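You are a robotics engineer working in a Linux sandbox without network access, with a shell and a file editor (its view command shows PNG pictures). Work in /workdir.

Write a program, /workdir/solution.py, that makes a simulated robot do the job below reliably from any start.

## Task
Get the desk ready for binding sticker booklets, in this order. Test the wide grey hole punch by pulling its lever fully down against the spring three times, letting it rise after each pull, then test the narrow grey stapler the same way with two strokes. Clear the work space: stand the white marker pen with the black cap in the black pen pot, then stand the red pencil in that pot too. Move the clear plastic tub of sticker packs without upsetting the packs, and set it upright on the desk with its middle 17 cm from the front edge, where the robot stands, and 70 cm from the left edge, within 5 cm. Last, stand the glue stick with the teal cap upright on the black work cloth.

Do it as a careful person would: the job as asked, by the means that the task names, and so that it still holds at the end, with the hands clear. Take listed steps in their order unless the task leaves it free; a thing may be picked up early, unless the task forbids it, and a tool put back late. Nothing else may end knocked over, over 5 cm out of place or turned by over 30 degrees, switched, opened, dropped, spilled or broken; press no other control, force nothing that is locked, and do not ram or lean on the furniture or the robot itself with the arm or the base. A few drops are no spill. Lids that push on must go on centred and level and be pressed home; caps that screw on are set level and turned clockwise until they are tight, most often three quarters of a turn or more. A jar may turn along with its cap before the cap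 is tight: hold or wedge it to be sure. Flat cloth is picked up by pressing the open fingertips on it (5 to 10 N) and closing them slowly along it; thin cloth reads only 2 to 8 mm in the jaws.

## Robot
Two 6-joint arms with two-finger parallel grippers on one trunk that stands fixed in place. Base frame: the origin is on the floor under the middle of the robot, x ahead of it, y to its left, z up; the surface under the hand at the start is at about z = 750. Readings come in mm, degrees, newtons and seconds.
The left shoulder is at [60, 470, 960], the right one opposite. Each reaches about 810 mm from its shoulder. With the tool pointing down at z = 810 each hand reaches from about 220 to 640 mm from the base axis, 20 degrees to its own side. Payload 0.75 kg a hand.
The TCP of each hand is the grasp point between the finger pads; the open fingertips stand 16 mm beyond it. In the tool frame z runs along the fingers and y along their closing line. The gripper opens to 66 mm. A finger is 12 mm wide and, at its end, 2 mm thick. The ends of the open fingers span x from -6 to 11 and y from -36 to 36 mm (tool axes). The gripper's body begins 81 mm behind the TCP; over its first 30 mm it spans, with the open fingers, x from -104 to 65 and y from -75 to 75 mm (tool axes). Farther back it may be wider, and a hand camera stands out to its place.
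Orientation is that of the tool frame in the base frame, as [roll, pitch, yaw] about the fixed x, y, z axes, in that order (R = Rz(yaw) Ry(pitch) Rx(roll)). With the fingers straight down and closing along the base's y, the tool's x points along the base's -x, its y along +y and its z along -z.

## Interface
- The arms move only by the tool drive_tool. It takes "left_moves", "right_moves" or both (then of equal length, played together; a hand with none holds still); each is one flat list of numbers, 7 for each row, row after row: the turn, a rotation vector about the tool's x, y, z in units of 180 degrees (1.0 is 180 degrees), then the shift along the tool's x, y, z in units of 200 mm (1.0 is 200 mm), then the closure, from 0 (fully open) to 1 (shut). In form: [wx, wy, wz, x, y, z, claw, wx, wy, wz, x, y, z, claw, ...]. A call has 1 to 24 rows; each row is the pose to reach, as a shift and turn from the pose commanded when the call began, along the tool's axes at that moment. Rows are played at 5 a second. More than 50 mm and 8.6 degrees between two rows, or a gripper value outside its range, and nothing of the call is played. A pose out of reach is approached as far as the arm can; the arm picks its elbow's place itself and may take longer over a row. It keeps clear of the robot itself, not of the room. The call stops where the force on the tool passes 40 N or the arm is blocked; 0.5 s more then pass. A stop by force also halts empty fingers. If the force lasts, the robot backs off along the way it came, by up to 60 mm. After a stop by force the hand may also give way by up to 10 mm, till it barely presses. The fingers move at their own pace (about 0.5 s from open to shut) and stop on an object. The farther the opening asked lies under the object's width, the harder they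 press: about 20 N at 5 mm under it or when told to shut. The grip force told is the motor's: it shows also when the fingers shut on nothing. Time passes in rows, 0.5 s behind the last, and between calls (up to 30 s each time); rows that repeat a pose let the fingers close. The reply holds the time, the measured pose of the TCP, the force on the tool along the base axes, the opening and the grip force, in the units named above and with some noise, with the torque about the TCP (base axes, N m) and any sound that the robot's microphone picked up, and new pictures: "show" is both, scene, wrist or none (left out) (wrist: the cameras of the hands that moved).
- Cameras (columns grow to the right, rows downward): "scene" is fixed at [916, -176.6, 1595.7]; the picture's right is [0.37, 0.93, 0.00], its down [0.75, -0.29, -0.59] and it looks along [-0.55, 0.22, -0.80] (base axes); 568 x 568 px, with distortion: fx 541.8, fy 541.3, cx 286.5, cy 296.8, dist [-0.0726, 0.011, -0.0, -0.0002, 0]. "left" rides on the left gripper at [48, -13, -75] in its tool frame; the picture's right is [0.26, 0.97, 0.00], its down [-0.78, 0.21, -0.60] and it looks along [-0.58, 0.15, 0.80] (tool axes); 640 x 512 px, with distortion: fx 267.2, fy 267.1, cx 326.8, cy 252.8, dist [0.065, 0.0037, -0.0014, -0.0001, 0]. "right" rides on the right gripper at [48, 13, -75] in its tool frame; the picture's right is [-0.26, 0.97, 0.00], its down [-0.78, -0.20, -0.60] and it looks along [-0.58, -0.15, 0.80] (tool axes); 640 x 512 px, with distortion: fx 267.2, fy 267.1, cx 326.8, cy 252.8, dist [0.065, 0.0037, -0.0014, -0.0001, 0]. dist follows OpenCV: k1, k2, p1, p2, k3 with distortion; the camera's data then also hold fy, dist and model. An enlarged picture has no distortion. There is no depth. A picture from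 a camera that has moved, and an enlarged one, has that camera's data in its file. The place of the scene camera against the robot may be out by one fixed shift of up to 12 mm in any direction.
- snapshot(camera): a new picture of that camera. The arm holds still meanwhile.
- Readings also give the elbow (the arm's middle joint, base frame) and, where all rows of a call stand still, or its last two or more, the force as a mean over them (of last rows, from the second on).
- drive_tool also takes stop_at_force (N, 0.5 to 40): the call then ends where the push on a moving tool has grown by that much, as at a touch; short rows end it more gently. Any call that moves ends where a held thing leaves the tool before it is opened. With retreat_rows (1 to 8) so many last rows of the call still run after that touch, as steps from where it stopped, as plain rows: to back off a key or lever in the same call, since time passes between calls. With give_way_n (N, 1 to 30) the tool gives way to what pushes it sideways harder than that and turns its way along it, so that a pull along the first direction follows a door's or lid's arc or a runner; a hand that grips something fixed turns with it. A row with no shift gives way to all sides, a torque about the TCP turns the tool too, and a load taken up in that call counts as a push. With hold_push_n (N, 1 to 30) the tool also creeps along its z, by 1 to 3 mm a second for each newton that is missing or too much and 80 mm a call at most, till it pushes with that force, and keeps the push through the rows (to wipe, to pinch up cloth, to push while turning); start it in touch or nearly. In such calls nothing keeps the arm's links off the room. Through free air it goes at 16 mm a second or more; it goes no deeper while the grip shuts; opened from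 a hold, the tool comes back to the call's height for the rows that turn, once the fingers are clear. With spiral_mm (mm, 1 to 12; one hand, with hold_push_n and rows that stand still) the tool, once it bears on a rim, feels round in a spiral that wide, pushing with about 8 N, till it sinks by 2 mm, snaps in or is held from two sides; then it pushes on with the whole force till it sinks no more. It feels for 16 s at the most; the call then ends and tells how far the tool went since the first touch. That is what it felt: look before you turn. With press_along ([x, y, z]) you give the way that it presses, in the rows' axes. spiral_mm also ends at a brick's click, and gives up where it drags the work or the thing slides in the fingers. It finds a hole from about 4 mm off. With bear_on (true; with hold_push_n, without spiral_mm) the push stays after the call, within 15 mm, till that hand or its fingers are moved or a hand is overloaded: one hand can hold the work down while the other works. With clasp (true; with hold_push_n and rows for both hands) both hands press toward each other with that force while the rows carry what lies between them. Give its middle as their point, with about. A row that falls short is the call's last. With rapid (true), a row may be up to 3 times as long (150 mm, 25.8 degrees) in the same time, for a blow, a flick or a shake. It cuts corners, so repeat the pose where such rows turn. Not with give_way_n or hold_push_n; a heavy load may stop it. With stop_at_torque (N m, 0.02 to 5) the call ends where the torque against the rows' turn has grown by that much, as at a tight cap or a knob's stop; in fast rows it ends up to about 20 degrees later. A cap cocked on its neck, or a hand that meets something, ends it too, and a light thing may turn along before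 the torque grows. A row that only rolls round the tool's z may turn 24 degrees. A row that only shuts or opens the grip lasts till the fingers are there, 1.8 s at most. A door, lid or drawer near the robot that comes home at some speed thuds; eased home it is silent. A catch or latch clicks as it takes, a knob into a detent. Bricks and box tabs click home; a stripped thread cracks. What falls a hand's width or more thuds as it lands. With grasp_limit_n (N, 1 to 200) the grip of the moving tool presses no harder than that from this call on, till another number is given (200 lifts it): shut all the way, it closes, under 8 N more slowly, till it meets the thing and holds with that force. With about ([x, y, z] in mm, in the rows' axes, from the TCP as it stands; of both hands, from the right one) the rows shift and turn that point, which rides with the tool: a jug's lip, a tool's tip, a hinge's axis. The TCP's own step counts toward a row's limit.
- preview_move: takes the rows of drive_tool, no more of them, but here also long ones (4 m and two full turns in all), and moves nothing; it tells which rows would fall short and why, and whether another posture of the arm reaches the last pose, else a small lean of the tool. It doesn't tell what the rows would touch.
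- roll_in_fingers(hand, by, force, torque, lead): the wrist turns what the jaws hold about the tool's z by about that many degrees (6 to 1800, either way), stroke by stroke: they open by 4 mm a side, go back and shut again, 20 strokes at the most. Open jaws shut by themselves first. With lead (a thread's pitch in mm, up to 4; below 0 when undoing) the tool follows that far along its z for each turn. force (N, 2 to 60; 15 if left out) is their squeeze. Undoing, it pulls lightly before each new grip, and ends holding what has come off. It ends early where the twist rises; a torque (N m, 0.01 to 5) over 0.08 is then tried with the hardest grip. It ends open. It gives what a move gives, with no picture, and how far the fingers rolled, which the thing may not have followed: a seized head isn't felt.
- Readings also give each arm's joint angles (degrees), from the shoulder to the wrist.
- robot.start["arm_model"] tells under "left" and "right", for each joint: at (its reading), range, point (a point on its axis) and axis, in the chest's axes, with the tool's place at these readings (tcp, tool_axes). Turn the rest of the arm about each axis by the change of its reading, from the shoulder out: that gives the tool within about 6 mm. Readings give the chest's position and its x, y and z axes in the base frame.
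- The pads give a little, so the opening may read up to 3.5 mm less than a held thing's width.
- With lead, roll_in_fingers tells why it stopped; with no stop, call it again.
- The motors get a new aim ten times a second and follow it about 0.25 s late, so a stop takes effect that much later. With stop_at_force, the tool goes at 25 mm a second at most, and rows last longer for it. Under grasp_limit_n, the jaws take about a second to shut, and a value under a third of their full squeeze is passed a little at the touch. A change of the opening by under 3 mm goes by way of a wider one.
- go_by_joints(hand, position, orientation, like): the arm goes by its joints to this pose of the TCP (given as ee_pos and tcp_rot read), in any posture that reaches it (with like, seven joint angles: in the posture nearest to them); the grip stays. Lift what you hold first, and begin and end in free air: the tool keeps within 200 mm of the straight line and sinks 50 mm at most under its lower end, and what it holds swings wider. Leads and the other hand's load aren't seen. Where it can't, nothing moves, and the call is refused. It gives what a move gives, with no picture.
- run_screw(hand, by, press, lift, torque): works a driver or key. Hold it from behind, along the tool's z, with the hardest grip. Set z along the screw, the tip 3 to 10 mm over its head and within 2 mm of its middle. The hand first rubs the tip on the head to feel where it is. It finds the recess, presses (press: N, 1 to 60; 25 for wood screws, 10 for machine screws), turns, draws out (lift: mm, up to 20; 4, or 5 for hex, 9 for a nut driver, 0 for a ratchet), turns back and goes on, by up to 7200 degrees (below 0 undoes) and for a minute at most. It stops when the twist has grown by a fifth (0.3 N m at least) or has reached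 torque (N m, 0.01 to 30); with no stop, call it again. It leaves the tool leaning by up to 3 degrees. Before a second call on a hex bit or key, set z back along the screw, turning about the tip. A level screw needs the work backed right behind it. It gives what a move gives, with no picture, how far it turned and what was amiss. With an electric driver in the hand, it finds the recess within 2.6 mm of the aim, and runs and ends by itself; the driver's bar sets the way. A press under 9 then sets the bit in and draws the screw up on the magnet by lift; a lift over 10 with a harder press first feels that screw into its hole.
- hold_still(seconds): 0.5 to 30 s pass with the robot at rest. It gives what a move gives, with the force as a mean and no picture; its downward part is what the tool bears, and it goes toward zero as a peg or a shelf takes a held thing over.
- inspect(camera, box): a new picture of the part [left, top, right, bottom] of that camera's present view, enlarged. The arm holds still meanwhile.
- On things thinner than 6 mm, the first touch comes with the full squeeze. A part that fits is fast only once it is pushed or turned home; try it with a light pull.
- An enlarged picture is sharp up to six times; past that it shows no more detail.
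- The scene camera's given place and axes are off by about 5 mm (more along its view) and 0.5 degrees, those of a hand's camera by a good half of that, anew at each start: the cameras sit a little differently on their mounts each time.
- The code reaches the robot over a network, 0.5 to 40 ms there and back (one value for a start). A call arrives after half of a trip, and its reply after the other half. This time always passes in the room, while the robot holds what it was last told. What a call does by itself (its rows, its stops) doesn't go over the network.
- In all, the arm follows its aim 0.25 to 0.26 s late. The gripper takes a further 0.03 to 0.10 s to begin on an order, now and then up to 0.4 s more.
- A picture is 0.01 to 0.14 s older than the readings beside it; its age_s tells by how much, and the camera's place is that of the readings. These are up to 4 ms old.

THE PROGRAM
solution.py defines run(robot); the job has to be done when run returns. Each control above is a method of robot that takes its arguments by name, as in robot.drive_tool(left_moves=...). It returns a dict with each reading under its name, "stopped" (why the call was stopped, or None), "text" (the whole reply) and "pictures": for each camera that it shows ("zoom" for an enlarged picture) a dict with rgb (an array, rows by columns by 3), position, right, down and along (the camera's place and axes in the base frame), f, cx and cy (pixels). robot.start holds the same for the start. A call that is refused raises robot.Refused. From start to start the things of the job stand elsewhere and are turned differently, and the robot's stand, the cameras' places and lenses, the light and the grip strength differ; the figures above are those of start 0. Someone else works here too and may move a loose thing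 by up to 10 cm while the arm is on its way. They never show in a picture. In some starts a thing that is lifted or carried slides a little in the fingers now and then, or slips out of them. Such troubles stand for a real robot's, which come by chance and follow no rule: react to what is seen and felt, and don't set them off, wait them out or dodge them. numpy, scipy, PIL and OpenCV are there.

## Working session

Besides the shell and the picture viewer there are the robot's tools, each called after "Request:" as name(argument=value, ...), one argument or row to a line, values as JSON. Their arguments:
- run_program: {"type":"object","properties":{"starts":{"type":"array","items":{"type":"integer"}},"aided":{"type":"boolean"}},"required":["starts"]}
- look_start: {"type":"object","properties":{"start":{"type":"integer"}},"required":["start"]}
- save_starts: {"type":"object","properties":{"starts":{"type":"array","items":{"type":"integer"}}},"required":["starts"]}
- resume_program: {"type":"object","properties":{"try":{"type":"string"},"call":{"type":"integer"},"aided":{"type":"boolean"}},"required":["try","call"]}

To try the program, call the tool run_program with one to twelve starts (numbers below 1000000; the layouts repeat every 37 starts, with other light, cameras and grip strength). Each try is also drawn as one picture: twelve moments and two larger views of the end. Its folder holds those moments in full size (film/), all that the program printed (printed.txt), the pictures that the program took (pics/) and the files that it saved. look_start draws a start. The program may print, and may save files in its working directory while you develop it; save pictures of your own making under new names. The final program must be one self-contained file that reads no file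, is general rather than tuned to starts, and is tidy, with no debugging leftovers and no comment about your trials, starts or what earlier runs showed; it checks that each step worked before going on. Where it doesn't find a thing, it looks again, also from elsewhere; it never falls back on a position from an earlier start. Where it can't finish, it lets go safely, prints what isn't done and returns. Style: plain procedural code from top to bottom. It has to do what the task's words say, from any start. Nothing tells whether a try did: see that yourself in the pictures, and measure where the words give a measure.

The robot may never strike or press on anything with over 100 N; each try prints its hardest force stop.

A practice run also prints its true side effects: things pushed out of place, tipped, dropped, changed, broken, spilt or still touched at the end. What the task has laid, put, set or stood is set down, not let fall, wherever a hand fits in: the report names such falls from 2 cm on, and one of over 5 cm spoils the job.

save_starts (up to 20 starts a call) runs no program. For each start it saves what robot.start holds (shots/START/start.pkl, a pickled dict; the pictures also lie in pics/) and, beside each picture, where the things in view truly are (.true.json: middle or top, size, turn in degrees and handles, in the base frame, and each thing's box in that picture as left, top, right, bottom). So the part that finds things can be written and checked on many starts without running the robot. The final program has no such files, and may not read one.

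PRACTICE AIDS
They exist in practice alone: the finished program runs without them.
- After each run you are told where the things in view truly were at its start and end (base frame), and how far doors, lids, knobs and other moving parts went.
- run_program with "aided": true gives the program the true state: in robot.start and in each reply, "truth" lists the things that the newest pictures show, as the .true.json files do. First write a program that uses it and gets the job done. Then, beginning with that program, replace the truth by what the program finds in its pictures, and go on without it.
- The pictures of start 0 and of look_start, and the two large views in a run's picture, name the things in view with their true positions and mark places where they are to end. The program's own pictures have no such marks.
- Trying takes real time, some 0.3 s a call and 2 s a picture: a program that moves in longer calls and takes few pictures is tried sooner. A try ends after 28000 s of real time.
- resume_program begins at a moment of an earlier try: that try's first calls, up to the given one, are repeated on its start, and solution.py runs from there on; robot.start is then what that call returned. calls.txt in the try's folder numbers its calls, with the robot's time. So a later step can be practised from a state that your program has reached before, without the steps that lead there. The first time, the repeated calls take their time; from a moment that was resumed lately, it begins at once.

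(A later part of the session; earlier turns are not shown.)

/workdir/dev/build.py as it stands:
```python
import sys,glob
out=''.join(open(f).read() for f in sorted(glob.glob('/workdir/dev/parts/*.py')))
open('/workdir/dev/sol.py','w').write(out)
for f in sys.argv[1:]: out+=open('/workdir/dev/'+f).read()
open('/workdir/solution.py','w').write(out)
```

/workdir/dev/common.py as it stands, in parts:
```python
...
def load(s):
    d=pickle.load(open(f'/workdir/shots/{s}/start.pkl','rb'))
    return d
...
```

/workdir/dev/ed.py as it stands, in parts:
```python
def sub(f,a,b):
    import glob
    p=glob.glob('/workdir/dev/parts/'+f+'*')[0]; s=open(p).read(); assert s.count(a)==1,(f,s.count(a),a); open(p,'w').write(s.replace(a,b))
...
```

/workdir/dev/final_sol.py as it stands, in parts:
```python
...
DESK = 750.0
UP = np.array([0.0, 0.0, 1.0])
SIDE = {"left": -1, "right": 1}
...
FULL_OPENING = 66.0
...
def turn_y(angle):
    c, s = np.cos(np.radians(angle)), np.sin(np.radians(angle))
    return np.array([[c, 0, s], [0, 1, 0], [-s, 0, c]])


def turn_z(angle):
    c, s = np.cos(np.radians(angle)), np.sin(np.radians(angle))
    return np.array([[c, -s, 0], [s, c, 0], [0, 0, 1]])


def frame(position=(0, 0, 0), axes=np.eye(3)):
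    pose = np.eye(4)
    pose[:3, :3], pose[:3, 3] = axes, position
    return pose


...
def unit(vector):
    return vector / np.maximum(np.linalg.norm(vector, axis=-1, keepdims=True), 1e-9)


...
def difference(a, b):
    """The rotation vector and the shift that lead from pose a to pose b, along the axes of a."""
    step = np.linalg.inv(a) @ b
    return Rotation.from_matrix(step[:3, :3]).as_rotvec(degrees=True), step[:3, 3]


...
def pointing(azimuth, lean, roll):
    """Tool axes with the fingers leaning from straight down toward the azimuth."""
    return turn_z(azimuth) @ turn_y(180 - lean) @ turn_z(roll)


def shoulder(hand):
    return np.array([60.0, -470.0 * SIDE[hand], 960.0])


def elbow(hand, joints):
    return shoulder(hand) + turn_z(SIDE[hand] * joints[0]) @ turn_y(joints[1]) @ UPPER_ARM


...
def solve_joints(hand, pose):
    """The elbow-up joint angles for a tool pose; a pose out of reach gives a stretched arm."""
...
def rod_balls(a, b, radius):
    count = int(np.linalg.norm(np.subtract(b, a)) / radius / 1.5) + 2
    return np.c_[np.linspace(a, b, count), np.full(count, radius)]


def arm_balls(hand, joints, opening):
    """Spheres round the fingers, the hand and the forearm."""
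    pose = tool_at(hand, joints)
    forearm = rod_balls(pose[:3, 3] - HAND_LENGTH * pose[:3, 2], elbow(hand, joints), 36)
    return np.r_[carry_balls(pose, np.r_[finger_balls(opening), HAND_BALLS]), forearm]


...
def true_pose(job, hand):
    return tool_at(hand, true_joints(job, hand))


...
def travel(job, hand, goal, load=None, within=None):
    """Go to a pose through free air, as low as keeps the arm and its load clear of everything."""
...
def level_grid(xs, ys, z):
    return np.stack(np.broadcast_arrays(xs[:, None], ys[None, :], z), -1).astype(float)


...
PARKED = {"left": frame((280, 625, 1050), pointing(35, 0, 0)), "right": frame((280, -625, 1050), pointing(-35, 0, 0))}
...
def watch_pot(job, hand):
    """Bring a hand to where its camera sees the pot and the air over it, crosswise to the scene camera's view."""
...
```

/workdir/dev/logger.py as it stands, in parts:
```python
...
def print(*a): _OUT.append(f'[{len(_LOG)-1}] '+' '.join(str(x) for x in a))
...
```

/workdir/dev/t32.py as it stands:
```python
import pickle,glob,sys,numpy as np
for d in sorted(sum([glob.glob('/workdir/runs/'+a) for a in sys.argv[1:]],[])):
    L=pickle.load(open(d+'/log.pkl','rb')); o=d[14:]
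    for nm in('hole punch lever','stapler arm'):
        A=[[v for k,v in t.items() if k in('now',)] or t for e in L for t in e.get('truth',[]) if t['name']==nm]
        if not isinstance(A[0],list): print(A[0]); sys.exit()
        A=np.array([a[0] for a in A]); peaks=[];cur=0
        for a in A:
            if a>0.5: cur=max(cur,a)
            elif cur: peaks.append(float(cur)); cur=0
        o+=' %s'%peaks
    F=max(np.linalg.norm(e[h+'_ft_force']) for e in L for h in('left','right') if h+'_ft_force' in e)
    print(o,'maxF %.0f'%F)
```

View /workdir/viz/a.png

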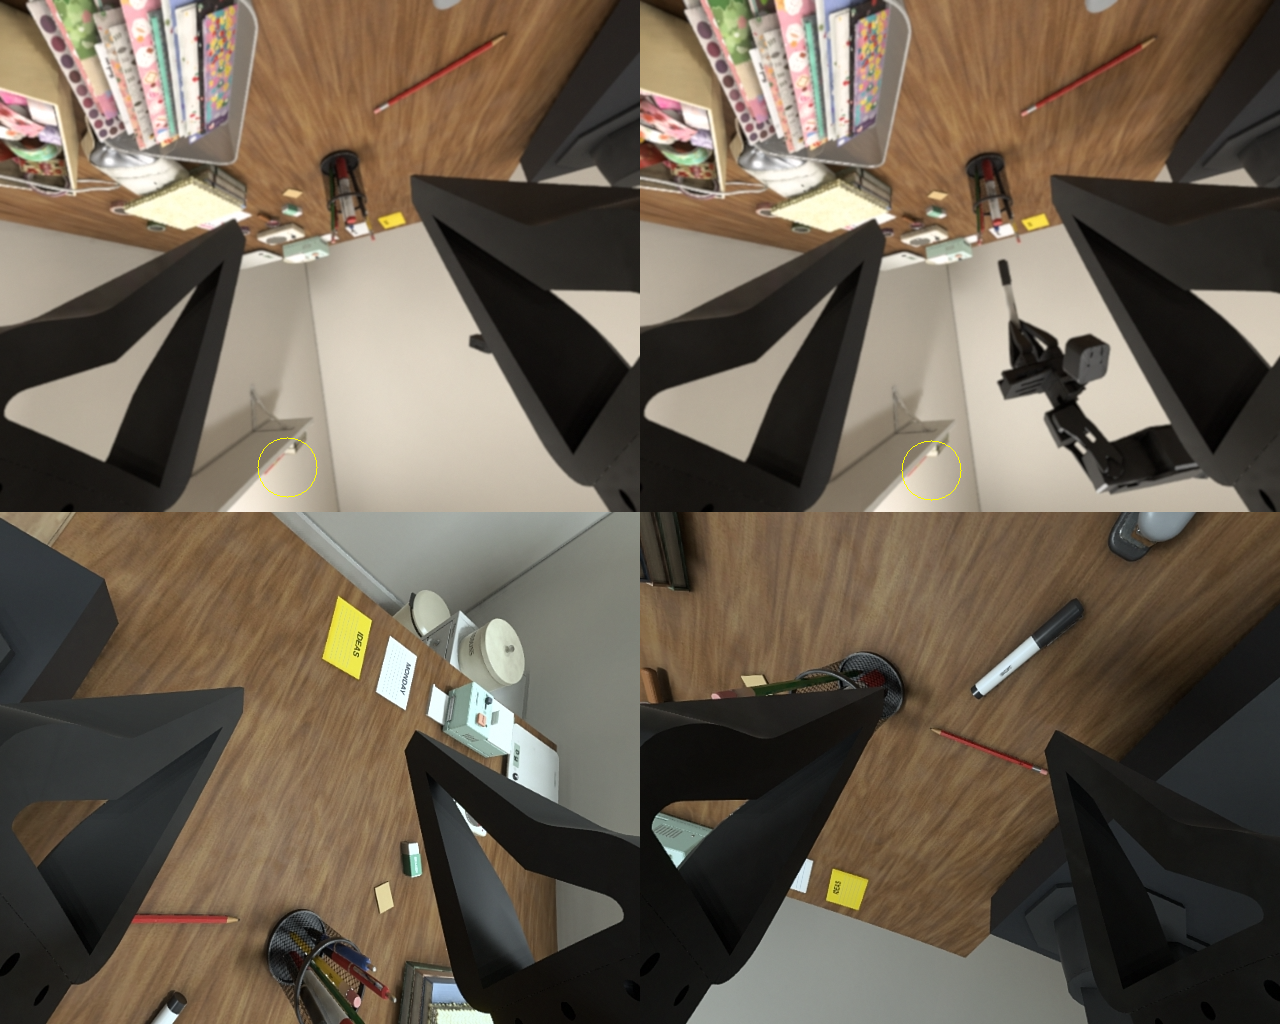

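```bash
cd /workdir/dev; cat > /tmp/e.py <<'E'
from ed import sub,swap
sub('55','''PARKED = {"left": frame((280, 625, 1050), pointing(35, 0, 0)), "right": frame((280, -625, 1050), pointing(-35, 0, 0))}
''','''PARKING_TURNS = (35, 60, 80, 100)  # how far outward an arm may be swung to get it out of the way
''')
sub('55','''def park(job, *hands):
    for hand in hands:
        if np.linalg.norm(difference(true_pose(job, hand), PARKED[hand])[1]) > 30:
            travel(job, hand, PARKED[hand])
''','''def hidden_part(job, hand, pose):
    """How much of the work space an arm at this pose hides from the scene camera, from 0 to 1."""
    eye = np.array(job["robot"].start["pictures"]["scene"]["position"])
    balls = whole_arm_balls(hand, solve_joints(hand, pose), FULL_OPENING)
    sights = unit(level_grid(np.arange(200, 700, 40), np.arange(-480, 560, 40), DESK + 50).reshape(-1, 1, 3) - eye)
    return (np.linalg.norm(np.cross(sights, balls[:, :3] - eye), axis=-1) < balls[:, 3] + 20).any(1).mean()


def park(job, *hands):
    """Swing the arms out to the side, as far as it takes to leave the scene camera its view."""
    for hand in hands:
        poses = [frame(shoulder(hand), turn_z(-SIDE[hand] * turn)) @ frame((269, 0, 90), pointing(0, 0, 0))
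                 for turn in PARKING_TURNS]
        parked = poses[np.argmin([hidden_part(job, hand, pose) + 0.01 * k for k, pose in enumerate(poses)])]
        if np.linalg.norm(difference(true_pose(job, hand), parked)[1]) > 30:
            travel(job, hand, parked)
''')
sub('20','''def block_gaps(balls, blocks):''','''def whole_arm_balls(hand, joints, opening):
    return np.r_[arm_balls(hand, joints, opening), rod_balls(shoulder(hand), elbow(hand, joints), 36)]


def block_gaps(balls, blocks):''')
sub('40','''np.r_[arm_balls(hand, joints, opening), rod_balls(shoulder(hand), elbow(hand, joints), 36)]''','''whole_arm_balls(hand, joints, opening)''')
E
PYTHONPATH=. python3 /tmp/e.py; python3 build.py logger.py; python3 final.py; python3 lint.py; cat > t93.py <<'E'
import numpy as np,pickle,time
G={}; exec(open('final_sol.py').read(),G); globals().update({k:v for k,v in G.items() if not k.startswith('__')})
S={s:v[0] for s,v in pickle.load(open('cams.pkl','rb')).items()}
for az in (75,85,95,105,115,125,-85,-105):
    for el in (34,42,52): S[(az,el)]=np.array([330,0,750])+1060*turn_z(az)@turn_y(-el)@[1,0,0]
class R: pass
for s,e in S.items():
    r=R(); r.start={'pictures':{'scene':{'position':e}}}
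    for hand in SIDE:
        h=[hidden_part({'robot':r},hand,frame(shoulder(hand), turn_z(-SIDE[hand] * turn)) @ frame((269, 0, 90), pointing(0, 0, 0))) for turn in PARKING_TURNS]
        if h[0]>0.005: print(s,e.round(),hand,np.round(h,2))
E
python3 t93.py; sed -n 1,40p parts/85_glue.py
```

```text
unused globals ['run']
63 [  701. -1005.  1713.] right [0.01 0.   0.   0.  ]
94 [ 323.  820. 1409.] left [0.37 0.01 0.   0.  ]
1041 [ 173.  746. 1364.] left [0.96 0.51 0.   0.  ]
143 [ 440.  857. 1415.] left [0.09 0.   0.   0.  ]
1030 [ 481.  807. 1376.] left [0.03 0.   0.   0.  ]
1009 [ 340.  782. 1349.] left [0.37 0.   0.   0.  ]
(75, 42) [ 534.  761. 1459.] left [0.01 0.   0.   0.  ]
(75, 52) [ 499.  630. 1585.] left [0.01 0.   0.   0.  ]
(85, 34) [ 407.  875. 1343.] left [0.17 0.   0.   0.  ]
(85, 42) [ 399.  785. 1459.] left [0.09 0.   0.   0.  ]
(85, 52) [ 387.  650. 1585.] left [0.02 0.   0.   0.  ]
(95, 34) [ 253.  875. 1343.] left [0.86 0.17 0.   0.  ]
(95, 42) [ 261.  785. 1459.] left [0.34 0.02 0.   0.  ]
(95, 52) [ 273.  650. 1585.] left [0.05 0.   0.   0.  ]
(105, 34) [ 103.  849. 1343.] left [0.62 0.97 0.6  0.  ]
(105, 42) [ 126.  761. 1459.] left [0.65 0.25 0.01 0.  ]
(105, 52) [ 161.  630. 1585.] left [0.1 0.  0.  0. ]
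(115, 34) [ -41.  796. 1343.] left [0.45 0.63 0.91 1.  ]
(115, 42) [  -3.  714. 1459.] left [0.76 0.73 0.56 0.39]
(115, 52) [  54.  591. 1585.] left [0.15 0.06 0.02 0.01]
(125, 34) [-174.  720. 1343.] left [0.49 0.47 0.44 0.56]
(125, 42) [-122.  645. 1459.] left [0.64 0.7  0.72 0.71]
(125, 52) [ -44.  535. 1585.] left [0.17 0.13 0.12 0.12]
(-85, 34) [ 407. -875. 1343.] right [0.17 0.   0.   0.  ]
(-85, 42) [ 399. -785. 1459.] right [0.08 0.   0.   0.  ]
(-85, 52) [ 387. -650. 1585.] right [0.01 0.   0.   0.  ]
(-105, 34) [ 103. -849. 1343.] right [0.65 0.97 0.61 0.  ]
(-105, 42) [ 126. -761. 1459.] right [0.62 0.22 0.01 0.  ]
(-105, 52) [ 161. -630. 1585.] right [0.07 0.   0.   0.  ]


# ---------------------------------------------------------------------------------------------- glue stick

CLOTH_XS, CLOTH_YS = np.arange(200, 850, 5.0), np.arange(-800, 801, 5.0)
CLOTH_TOP = 3.5  # the stick is let go at the top of the cloth's folds, so as not to press or drag it


def cloth_margins(views):
    """How far each spot of the desk lies inside the largest black patch, which is the bare part of the cloth."""
    dark = gather(views, "dark", level_grid(CLOTH_XS, CLOTH_YS, DESK + 2))[0]
    black = cv2.morphologyEx(np.uint8(dark > 0.5), cv2.MORPH_CLOSE, np.ones((3, 3)))
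    margins = 5 * cv2.distanceTransform(np.pad(black, 1), cv2.DIST_L2, 5)[1:-1, 1:-1]
    patches = cv2.connectedComponents(np.uint8(margins > 10))[1]
    return margins * (patches == patches.flat[margins.argmax()])


def find_cloth(job):
    park(job, *SIDE)
    margins = cloth_margins([look(job, "scene")])
    if margins.max() < 45:
        margins = cloth_margins(look_round(job, 15))
    if margins.max() < 45:
        raise RuntimeError("the work cloth was not found")
    return margins


def cloth_spot(job, hand, margins):
    """A spot well inside the cloth and toward its middle, clear of the things and within easy reach."""
    spots, margins = level_grid(CLOTH_XS, CLOTH_YS, DESK).reshape(-1, 3), margins.ravel()
    gaps = block_gaps(np.pad(spots, ((0, 0), (0, 1))), blocks_but(job, "glue stick"))
    reach = np.linalg.norm((spots - shoulder(hand))[:, :2], axis=1)
    off_middle = np.linalg.norm(spots - np.average(spots, axis=0, weights=margins), axis=1)
    cost = off_middle / 8 + np.maximum(reach - 500, 0) / 2 + 1e3 * (margins < 25)
    return spots[np.argmax(np.minimum(np.minimum(margins, gaps - 20), 60) - cost)]


def plan_top_grip(job, name, hand):
    """The hand's pose round the cap of the standing glue stick."""
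    cap, options = place(where(job, name), [KINDS[name]["length"] / 2 - 22, 0, 0]), []
```

```bash
cd /workdir/dev; cat > t94.py <<'E'
import numpy as np,pickle,time
G={}; exec(open('final_sol.py').read(),G); globals().update({k:v for k,v in G.items() if not k.startswith('__')})
S={s:v[0] for s,v in pickle.load(open('cams.pkl','rb')).items() if v[0][1]<-600}
for az in (-80,-90,-105):
    for el in (34,42,52): S[(az,el)]=np.array([330,0,750])+1060*turn_z(az)@turn_y(-el)@[1,0,0]
got=[]
G['travel']=lambda job,hand,pose:got.append(pose); G['open_fingers']=G['look']=lambda *a:None
for s,e in S.items():
    row=[]
    for pot in ((495,313),(626,352),(524,505),(612,134),(520,100)):
        p=np.array([*pot,750.]); job={'things':{'pen pot':{'pose':frame(p)}},'last_view':{'scene':{'eye':frame(e)}}}
        watch_pot(job,'right'); b=whole_arm_balls('right',solve_joints('right',got[-1]),66)
        sg=unit(p+np.outer([0,100,200,300],UP)-e)[:,None]
        row.append(round((np.linalg.norm(np.cross(sg,b[:,:3]-e),axis=-1)-b[:,3]).min()))
    print(s,e.round(),row)
E
python3 t94.py
```

```text
99 [ 534. -680. 1364.] [264, 301, 353, 289, 279]
23 [ 832. -647. 1440.] [294, 286, 381, 292, 306]
46 [ 562. -695. 1341.] [270, 310, 362, 276, 288]
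63 [  701. -1005.  1713.] [293, 285, 393, 287, 292]
70 [1036. -764. 2179.] [282, 278, 356, 326, 331]
57 [ 566. -649. 1396.] [274, 310, 364, 275, 289]
11 [ 824. -621. 1500.] [294, 284, 379, 292, 305]
52 [ 942. -792. 1630.] [284, 280, 336, 307, 315]
96 [ 946. -902. 2105.] [277, 275, 330, 300, 307]
32 [ 570. -650. 1364.] [274, 311, 365, 277, 291]
47 [ 926. -618. 1793.] [275, 287, 346, 318, 327]
16 [ 664. -657. 1537.] [275, 280, 395, 284, 279]
73 [ 622. -658. 1380.] [286, 327, 382, 293, 286]
1029 [ 685. -669. 1340.] [279, 286, 401, 291, 285]
1022 [ 813. -700. 1392.] [286, 278, 373, 285, 297]
(-80, 34) [ 483. -865. 1343.] [250, 292, 339, 280, 286]
(-80, 42) [ 467. -776. 1459.] [247, 284, 332, 272, 281]
(-80, 52) [ 443. -643. 1585.] [239, 271, 321, 258, 271]
(-90, 34) [ 330. -879. 1343.] [214, 253, 291, 243, 248]
(-90, 42) [ 330. -788. 1459.] [211, 246, 286, 235, 242]
(-90, 52) [ 330. -653. 1585.] [204, 234, 279, 222, 232]
(-105, 34) [ 103. -849. 1343.] [147, 183, 163, 179, 160]
(-105, 42) [ 126. -761. 1459.] [149, 180, 183, 172, 151]
(-105, 52) [ 161. -630. 1585.] [144, 171, 206, 160, 168]
```

```bash
cd /workdir/dev; cp final_sol.py final_v6.py; rm -rf parts_v6; cp -r parts parts_v6; python3 build.py logger.py
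```

```text
(no output)
```

Request:
run_program(
  starts=[1041,94,1009,70,63,46],
  aided=true,
)

```text
start 1041: the program ran to its end; ended at 653 s after 319 calls; force stops 0; side effects: none; picture: runs/064_start1041/film.png
truly, at the start (base frame, mm): hole punch lever middle [280.0, -160.0, 808.0], turned to -0.0 degrees (shut 0.0, open 16.0); stapler arm middle [310.0, 19.0, 791.0], turned to -0.0 degrees (shut 0.0, open 9.0); marker pen middle [346.0, 199.0, 759.0], turned -114.0 degrees; pen pot top [495.0, 313.0, 754.0], turned 82.0 degrees; pencil middle [321.0, 325.0, 754.0], turned 4.0 degrees; sticker tub middle [589.0, 27.0, 783.0], turned -135.0 degrees; desk front strip top [225.0, 0.0, 750.0], turned -90.0 degrees; glue stick middle [340.0, -280.0, 798.0], turned 54.0 degrees; work cloth middle [517.0, -289.0, 751.0]; hole punch middle [290.0, -160.0, 769.0], turned -90.0 degrees; stapler middle [310.0, 20.0, 766.0], turned -90.0 degrees; pen middle [469.0, 303.0, 825.0], turned 18.0 degrees; pencil middle [470.0, 332.0, 839.0], turned -37.0 degrees; pencil middle [520.0, 294.0, 839.0], turned 144.0 degrees; marker pen middle [491.0, 297.0, 821.0], turned -172.0 degrees; pen middle [500.0, 341.0, 825.0], turned -96.0 degrees
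truly, at the end (base frame, mm): hole punch lever middle [283.0, -159.0, 808.0], turned to -0.0 degrees (shut 0.0, open 16.0); stapler arm middle [310.0, 18.0, 791.0], turned to -0.0 degrees (shut 0.0, open 9.0); marker pen middle [497.0, 318.0, 821.0], turned 43.0 degrees; pencil middle [525.0, 306.0, 839.0], turned 164.0 degrees; sticker tub middle [288.0, 202.0, 783.0], turned -178.0 degrees; desk front strip top [225.0, 0.0, 750.0], turned -90.0 degrees; glue stick middle [487.0, -308.0, 800.0], turned 58.0 degrees; work cloth middle [517.0, -289.0, 751.0]; letter sheet middle [480.0, -865.0, 750.0]
truly, parts that move: hole punch lever turns from 0 (shut) to 16 (open) degrees: -0 at the start, -0 to 16 on the way, -0 at the end; stapler arm turns from 0 (shut) to 9 (open) degrees: -0 at the start, -0 to 9 on the way, -0 at the end; pen case lid turns from 0 (shut) to 115 (open) degrees: -0 at the start, -0 to -0 on the way, -0 at the end; resin lamp switch slides from 0 (shut) to 12 (open) mm: 0 at the start, 0 to 0 on the way, 0 at the end; wax warmer switch slides from 0 (shut) to 12 (open) mm: 0 at the start, 0 to 0 on the way, 0 at the end; print key slides from 0 (shut) to 2 (open) mm: -0 at the start, -0 to -0 on the way, -0 at the end

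start 94: the program ran to its end; ended at 599 s after 292 calls; force stops 0; side effects: none; picture: runs/064_start94/film.png
truly, at the start (base frame, mm): hole punch lever middle [330.0, -110.0, 808.0], turned to -0.0 degrees (shut 0.0, open 16.0); stapler arm middle [360.0, 69.0, 791.0], turned to -0.0 degrees (shut 0.0, open 9.0); marker pen middle [449.0, 141.0, 759.0], turned -80.0 degrees; pen pot top [608.0, 286.0, 754.0], turned -113.0 degrees; pencil middle [392.0, 364.0, 754.0], turned 59.0 degrees; sticker tub middle [639.0, 77.0, 783.0], turned -135.0 degrees; desk front strip top [275.0, 50.0, 750.0], turned -90.0 degrees; glue stick middle [333.0, -222.0, 798.0], turned -20.0 degrees; work cloth middle [567.0, -239.0, 751.0]; hole punch middle [340.0, -110.0, 769.0], turned -90.0 degrees; stapler middle [360.0, 70.0, 766.0], turned -90.0 degrees; pen middle [580.0, 281.0, 825.0], turned 7.0 degrees; pencil middle [588.0, 311.0, 839.0], turned -51.0 degrees; pen middle [596.0, 260.0, 825.0], turned 69.0 degrees; pencil middle [628.0, 260.0, 839.0], turned 128.0 degrees; marker pen middle [617.0, 300.0, 821.0], turned -6.0 degrees
truly, at the end (base frame, mm): hole punch lever middle [333.0, -110.0, 808.0], turned to -0.0 degrees (shut 0.0, open 16.0); stapler arm middle [360.0, 68.0, 791.0], turned to -0.0 degrees (shut 0.0, open 9.0); marker pen middle [609.0, 281.0, 821.0], turned 13.0 degrees; pen pot top [608.0, 286.0, 754.0], turned -113.0 degrees; pencil middle [582.0, 266.0, 840.0], turned 32.0 degrees; sticker tub middle [324.0, 254.0, 783.0], turned 177.0 degrees; desk front strip top [275.0, 50.0, 750.0], turned -90.0 degrees; glue stick middle [511.0, -268.0, 800.0], turned -22.0 degrees; work cloth middle [567.0, -239.0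, 751.0]; letter sheet middle [530.0, -815.0, 750.0]
truly, parts that move: hole punch lever turns from 0 (shut) to 16 (open) degrees: -0 at the start, -0 to 16 on the way, -0 at the end; stapler arm turns from 0 (shut) to 9 (open) degrees: -0 at the start, -0 to 9 on the way, -0 at the end; pen case lid turns from 0 (shut) to 115 (open) degrees: -0 at the start, -0 to -0 on the way, -0 at the end; resin lamp switch slides from 0 (shut) to 12 (open) mm: 0 at the start, 0 to 0 on the way, 0 at the end

start 1009: the program ran to its end; ended at 636 s after 314 calls; force stops 0; side effects: none; picture: runs/064_start1009/film.png
truly, at the start (base frame, mm): hole punch lever middle [330.0, -110.0, 808.0], turned to -0.0 degrees (shut 0.0, open 16.0); stapler arm middle [360.0, 69.0, 791.0], turned to -0.0 degrees (shut 0.0, open 9.0); marker pen middle [462.0, 132.0, 759.0], turned -96.0 degrees; pen pot top [618.0, 312.0, 754.0], turned -169.0 degrees; pencil middle [273.0, 246.0, 754.0], turned -178.0 degrees; sticker tub middle [639.0, 77.0, 783.0], turned -135.0 degrees; desk front strip top [275.0, 50.0, 750.0], turned -90.0 degrees; glue stick middle [352.0, -221.0, 798.0], turned 172.0 degrees; work cloth middle [567.0, -239.0, 751.0]; hole punch middle [340.0, -110.0, 769.0], turned -90.0 degrees; stapler middle [360.0, 70.0, 766.0], turned -90.0 degrees; pen middle [590.0, 307.0, 825.0], turned 13.0 degrees; pencil middle [608.0, 282.0, 839.0], turned 72.0 degrees; pen middle [598.0, 333.0, 825.0], turned -49.0 degrees; pencil middle [628.0, 342.0, 839.0], turned -107.0 degrees; pen middle [636.0, 290.0, 825.0], turned 127.0 degrees
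truly, at the end (base frame, mm): hole punch lever middle [332.0, -110.0, 808.0], turned to -0.0 degrees (shut 0.0, open 16.0); stapler arm middle [360.0, 68.0, 791.0], turned to -0.0 degrees (shut 0.0, open 9.0); marker pen middle [612.0, 335.0, 821.0], turned -6.0 degrees; pen pot top [618.0, 312.0, 754.0], turned -169.0 degrees; pencil middle [594.0, 291.0, 840.0], turned 27.0 degrees; sticker tub middle [318.0, 255.0, 783.0], turned -166.0 degrees; desk front strip top [275.0, 50.0, 750.0], turned -90.0 degrees; glue stick middle [513.0, -273.0, 800.0], turned 174.0 degrees; work cloth middle [567.0, -239.0, 751.0]; letter sheet middle [530.0, -815.0, 750.0]
truly, parts that move: hole punch lever turns from 0 (shut) to 16 (open) degrees: -0 at the start, -0 to 16 on the way, -0 at the end; stapler arm turns from 0 (shut) to 9 (open) degrees: -0 at the start, -0 to 9 on the way, -0 at the end; pen case lid turns from 0 (shut) to 115 (open) degrees: -0 at the start, -0 to -0 on the way, -0 at the end

start 70: the program ran to its end; ended at 563 s after 285 calls; force stops 0; side effects: none; picture: runs/064_start70/film.png
truly, at the start (base frame, mm): hole punch lever middle [330.0, -110.0, 808.0], turned to -0.0 degrees (shut 0.0, open 16.0); stapler arm middle [360.0, 69.0, 791.0], turned to -0.0 degrees (shut 0.0, open 9.0); marker pen middle [426.0, 80.0, 759.0], turned -110.0 degrees; pencil middle [365.0, 270.0, 754.0], turned -170.0 degrees; sticker tub middle [639.0, 77.0, 783.0], turned -135.0 degrees; desk front strip top [275.0, 50.0, 750.0], turned -90.0 degrees; glue stick middle [336.0, -208.0, 798.0], turned 138.0 degrees; work cloth middle [567.0, -239.0, 751.0]; pencil middle [519.0, 408.0, 839.0], turned -41.0 degrees; pen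 middle [516.0, 379.0, 825.0], turned 14.0 degrees; pencil middle [567.0, 366.0, 839.0], turned 140.0 degrees; marker pen middle [537.0, 371.0, 821.0], turned -176.0 degrees; hole punch middle [340.0, -110.0, 769.0], turned -90.0 degrees; pen middle [550.0, 414.0, 825.0], turned -100.0 degrees; pen middle [570.0, 397.0, 825.0], turned -162.0 degrees; pen pot middle [543.0, 387.0, 799.0], turned 78.0 degrees
truly, at the end (base frame, mm): hole punch lever middle [332.0, -110.0, 808.0], turned to -0.0 degrees (shut 0.0, open 16.0); stapler arm middle [360.0, 68.0, 791.0], turned to -0.0 degrees (shut 0.0, open 9.0); marker pen middle [543.0, 391.0, 821.0], turned 41.0 degrees; pencil middle [565.0, 411.0, 840.0], turned -136.0 degrees; sticker tub middle [318.0, 254.0, 783.0], turned -143.0 degrees; desk front strip top [275.0, 50.0, 750.0], turned -90.0 degrees; glue stick middle [511.0, -275.0, 800.0], turned 135.0 degrees; work cloth middle [567.0, -239.0, 751.0]; pencil middle [519.0, 408.0, 839.0], turned -41.0 degrees; pen middle [516.0, 379.0, 825.0], turned 14.0 degrees; pen middle [550.0, 414.0, 825.0], turned -100.0 degrees; moon sticker pack middle [321.0, 305.0, 774.0], turned -143.0 degrees; marker pen middle [537.0, 371.0, 821.0], turned -176.0 degrees; pond sticker pack middle [295.0, 301.0, 771.0], turned -143.0 degrees; pen middle [570.0, 397.0, 824.0], turned -162.0 degrees; lilac sticker pack middle [294.0, 299.0, 770.0], turned -143.0 degrees
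truly, parts that move: hole punch lever turns from 0 (shut) to 16 (open) degrees: -0 at the start, -0 to 16 on the way, -0 at the end; stapler arm turns from 0 (shut) to 9 (open) degrees: -0 at the start, -0 to 9 on the way, -0 at the end; pen case lid turns from 0 (shut) to 115 (open) degrees: -0 at the start, -0 to -0 on the way, -0 at the end

start 63: the program ran to its end; ended at 660 s after 349 calls; force stops 0; side effects: none; picture: runs/064_start63/film.png
truly, at the start (base frame, mm): hole punch lever middle [330.0, -310.0, 808.0], turned to -0.0 degrees (shut 0.0, open 16.0); stapler arm middle [360.0, -131.0, 791.0], turned to -0.0 degrees (shut 0.0, open 9.0); marker pen middle [469.0, -41.0, 759.0], turned 90.0 degrees; pencil middle [339.0, 5.0, 754.0], turned -14.0 degrees; sticker tub middle [639.0, -123.0, 783.0], turned -135.0 degrees; desk front strip top [275.0, -150.0, 750.0], turned -90.0 degrees; glue stick middle [383.0, -419.0, 798.0], turned -64.0 degrees; work cloth middle [567.0, -439.0, 751.0]; pencil middle [522.0, 141.0, 839.0], turned 21.0 degrees; hole punch middle [340.0, -310.0, 769.0], turned -90.0 degrees; pen middle [547.0, 125.0, 825.0], turned 76.0 degrees; pen middle [531.0, 171.0, 825.0], turned -38.0 degrees; stapler middle [360.0, -130.0, 766.0], turned -90.0 degrees; marker pen middle [563.0, 141.0, 821.0], turned -113.0 degrees; pen middle [556.0, 181.0, 825.0], turned -100.0 degrees; pencil middle [582.0, 164.0, 839.0], turned -158.0 degrees
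truly, at the end (base frame, mm): hole punch lever middle [332.0, -310.0, 808.0], turned to -0.0 degrees (shut 0.0, open 16.0); stapler arm middle [360.0, -132.0, 791.0], turned to -0.0 degrees (shut 0.0, open 9.0); marker pen middle [543.0, 156.0, 821.0], turned -90.0 degrees; pencil middle [521.0, 160.0, 839.0], turned -32.0 degrees; sticker tub middle [325.0, 55.0, 783.0], turned -26.0 degrees; desk front strip top [275.0, -150.0, 750.0], turned -90.0 degrees; glue stick middle [520.0, -438.0, 800.0], turned -66.0 degrees; work cloth middle [567.0, -439.0, 751.0]; index card middle [490.0, 640.0, 751.0], turned -87.0 degrees; hole punch middle [343.0, -310.0, 769.0], turned -90.0 degrees; index card middle [610.0, 640.0, 751.0], turned -90.0 degrees
truly, parts that move: hole punch lever turns from 0 (shut) to 16 (open) degrees: -0 at the start, -0 to 16 on the way, -0 at the end; stapler arm turns from 0 (shut) to 9 (open) degrees: -0 at the start, -0 to 9 on the way, -0 at the end; pen case lid turns from 0 (shut) to 115 (open) degrees: -0 at the start, -0 to -0 on the way, -0 at the end

start 46: the program ran to its end; ended at 627 s after 315 calls; force stops 0; side effects: none; picture: runs/064_start46/film.png
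truly, at the start (base frame, mm): hole punch lever middle [330.0, -110.0, 808.0], turned to -0.0 degrees (shut 0.0, open 16.0); stapler arm middle [360.0, 69.0, 791.0], turned to -0.0 degrees (shut 0.0, open 9.0); marker pen middle [465.0, 105.0, 759.0], turned 92.0 degrees; pen pot top [561.0, 287.0, 754.0], turned 101.0 degrees; pencil middle [381.0, 303.0, 754.0], turned -137.0 degrees; sticker tub middle [639.0, 77.0, 783.0], turned -135.0 degrees; desk front strip top [275.0, 50.0, 750.0], turned -90.0 degrees; glue stick middle [356.0, -218.0, 798.0], turned -61.0 degrees; work cloth middle [567.0, -239.0, 751.0]; hole punch middle [340.0, -110.0, 769.0], turned -90.0 degrees; stapler middle [360.0, 70.0, 766.0], turned -90.0 degrees; pencil middle [531.0, 297.0, 839.0], turned -18.0 degrees; pen middle [539.0, 269.0, 825.0], turned 37.0 degrees; marker pen middle [562.0, 270.0, 821.0], turned -153.0 degrees; pen middle [557.0, 315.0, 825.0], turned -77.0 degrees; pebble sticker pack middle [628.0, 52.0, 781.0], turned -135.0 degrees
truly, at the end (base frame, mm): hole punch lever middle [333.0, -110.0, 808.0], turned to -0.0 degrees (shut 0.0, open 16.0); stapler arm middle [360.0, 68.0, 791.0], turned to -0.0 degrees (shut 0.0, open 9.0); marker pen middle [564.0, 289.0, 821.0], turned 1.0 degrees; pen pot top [561.0, 287.0, 754.0], turned 101.0 degrees; pencil middle [537.0, 308.0, 840.0], turned -45.0 degrees; sticker tub middle [322.0, 252.0, 783.0], turned 172.0 degrees; desk front strip top [275.0, 50.0, 750.0], turned -90.0 degrees; glue stick middle [515.0, -270.0, 800.0], turned -60.0 degrees; work cloth middle [567.0, -239.0, 751.0]; index card middle [490.0, 840.0, 751.0], turned -87.0 degrees; letter sheet middle [530.0, -815.0, 750.0]; pond sticker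 pack middle [339.0, 301.0, 769.0], turned 172.0 degrees; lilac sticker pack middle [338.0, 300.0, 768.0], turned 172.0 degrees; night sticker pack middle [336.0, 296.0, 770.0], turned 172.0 degrees; checked sticker pack middle [312.0, 286.0, 776.0], turned 172.0 degrees; tulip sticker pack middle [332.0, 290.0, 775.0], turned 172.0 degrees
truly, parts that move: hole punch lever turns from 0 (shut) to 16 (open) degrees: -0 at the start, -0 to 16 on the way, -0 at the end; stapler arm turns from 0 (shut) to 9 (open) degrees: -0 at the start, -0 to 9 on the way, -0 at the end; pen case lid turns from 0 (shut) to 115 (open) degrees: -0 at the start, -0 to -0 on the way, -0 at the end
```

```bash
cd /workdir/dev; cp final_v6.py ../solution.py; python3 t77.py '064*' | grep -v "stage\| at est" | cut -c1-200; grep Trouble ../runs/064*/out.txt; python3 t32.py '064_*' | tail -20
```

```text
== 064_start1009
204 entry 26@-132 worth 31 floor 8 az -30
    [('mark', '23@104'), ('penc', '31@-108'), ('penc', '31@71'), ('pen', '27@-165'), ('pen', '27@165'), ('pen', '28@-50'), ('mark', '17@3')]
   228 bottom est [4. 3. 8.] F [2.0, 0.5, 5.7] true mid [-4. -4.] tip z 14.0 yaw/tilt 42.0 95 pot [0. 0.]
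   231 released est [34.] F [] true mid [-6. -2.] tip z 4.0 yaw/tilt 27.0 94 pot [0. 0.]
   281 released est [36.] F [] true mid [-6. -2.] tip z 4.0 yaw/tilt 27.0 94 pot [0. 0.]
   309 released est [51.] F [] true mid [-6. -2.] tip z 4.0 yaw/tilt 27.0 94 pot [0. 0.]
== 064_start1041
214 entry 27@-9 worth 39 floor 8 az -96
    [('mark', '5@68'), ('penc', '31@-37'), ('penc', '31@142'), ('pen', '28@24'), ('pen', '28@79'), ('pen', '27@-158'), ('mark', '16@-104')]
   234 bottom est [-8. -0.  8.] F [-18.9, -0.5, 2.0] true mid [ 2. -2.] tip z 12.0 yaw/tilt 167.0 89 pot [0. 0.]
   237 released est [7.] F [] true mid [ 3. -2.] tip z 3.0 yaw/tilt 164.0 89 pot [0. 0.]
   286 released est [38.] F [] true mid [ 3. -2.] tip z 3.0 yaw/tilt 164.0 89 pot [0. 0.]
   314 released est [53.] F [] true mid [ 3. -2.] tip z 3.0 yaw/tilt 164.0 89 pot [0. 0.]
== 064_start46
198 entry 26@132 worth 28 floor 8 az -84
    [('mark', '3@33'), ('penc', '31@161'), ('penc', '31@-18'), ('pen', '28@98'), ('pen', '29@43'), ('pen', '28@-140'), ('mark', '17@-86')]
   220 bottom est [ 1. -8.  9.] F [3.3, -0.9, 5.7] true mid [-5.  0.] tip z 9.0 yaw/tilt -46.0 94 pot [0. 0.]
   223 released est [37.] F [] true mid [-6.  2.] tip z 4.0 yaw/tilt -45.0 95 pot [0. 0.]
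   275 released est [39.] F [] true mid [-6.  2.] tip z 4.0 yaw/tilt -45.0 95 pot [0. 0.]
   310 released est [55.] F [] true mid [-6.  2.] tip z 4.0 yaw/tilt -45.0 95 pot [0. 0.]
== 064_start63
237 entry 27@173 worth 39 floor 8 az -66
    [('mark', '10@163'), ('penc', '32@-158'), ('penc', '31@20'), ('pen', '27@139'), ('pen', '28@81'), ('pen', '28@-100'), ('mark', '16@-47')]
   263 bottom est [ 5. -4.  9.] F [2.9, -1.0, 5.4] true mid [-5. -3.] tip z 12.0 yaw/tilt -14.0 92 pot [0. 0.]
   266 released est [29.] F [] true mid [-4.  4.] tip z 3.0 yaw/tilt -32.0 97 pot [0. 0.]
   317 released est [26.] F [] true mid [-4.  4.] tip z 3.0 yaw/tilt -32.0 97 pot [0. 0.]
   344 released est [49.] F [] true mid [-4.  4.] tip z 3.0 yaw/tilt -32.0 97 pot [0. 0.]
== 064_start70
173 entry 27@45 worth 40 floor 8 az -66
    [('mark', '4@90'), ('penc', '31@138'), ('penc', '31@-41'), ('pen', '27@75'), ('pen', '28@20'), ('pen', '28@-163'), ('mark', '17@-110')]
   200 bottom est [-6. -5.  7.] F [-15.1, -6.5, 2.0] true mid [0. 4.] tip z 9.0 yaw/tilt -142.0 92 pot [0. 0.]
   203 released est [19.] F [] true mid [2. 4.] tip z 4.0 yaw/tilt -136.0 92 pot [0. 0.]
   250 released est [37.] F [] true mid [2. 4.] tip z 4.0 yaw/tilt -136.0 92 pot [0. 0.]
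   280 released est [55.] F [] true mid [2. 4.] tip z 4.0 yaw/tilt -136.0 92 pot [0. 0.]
== 064_start94
169 entry 26@-141 worth 36 floor 8 az -6
    [('mark', '5@-78'), ('penc', '32@128'), ('penc', '32@-52'), ('pen', '28@-169'), ('pen', '28@-114'), ('pen', '28@6'), ('mark', '16@57')]
   194 bottom est [4. 3. 8.] F [1.7, -1.8, 5.5] true mid [-4. -2.] tip z 10.0 yaw/tilt 34.0 94 pot [0. 0.]
   197 released est [34.] F [] true mid [-5. -4.] tip z 4.0 yaw/tilt 32.0 95 pot [0. 0.]
   256 released est [36.] F [] true mid [-5. -4.] tip z 4.0 yaw/tilt 32.0 95 pot [0. 0.]
   287 released est [52.] F [] true mid [-5. -4.] tip z 4.0 yaw/tilt 32.0 95 pot [0. 0.]
064_start1009 [16.0, 16.0, 16.0] [9.0, 9.0] maxF 27
064_start1041 [16.0, 16.0, 16.0] [9.0, 9.0] maxF 27
064_start46 [16.0, 16.0, 16.0] [9.0, 9.0] maxF 29
064_start63 [16.0, 16.0, 16.0] [9.0, 9.0] maxF 31
064_start70 [16.0, 16.0, 16.0] [0.6, 9.0, 9.0] maxF 30
064_start94 [16.0, 16.0, 16.0] [9.0, 9.0] maxF 29
```

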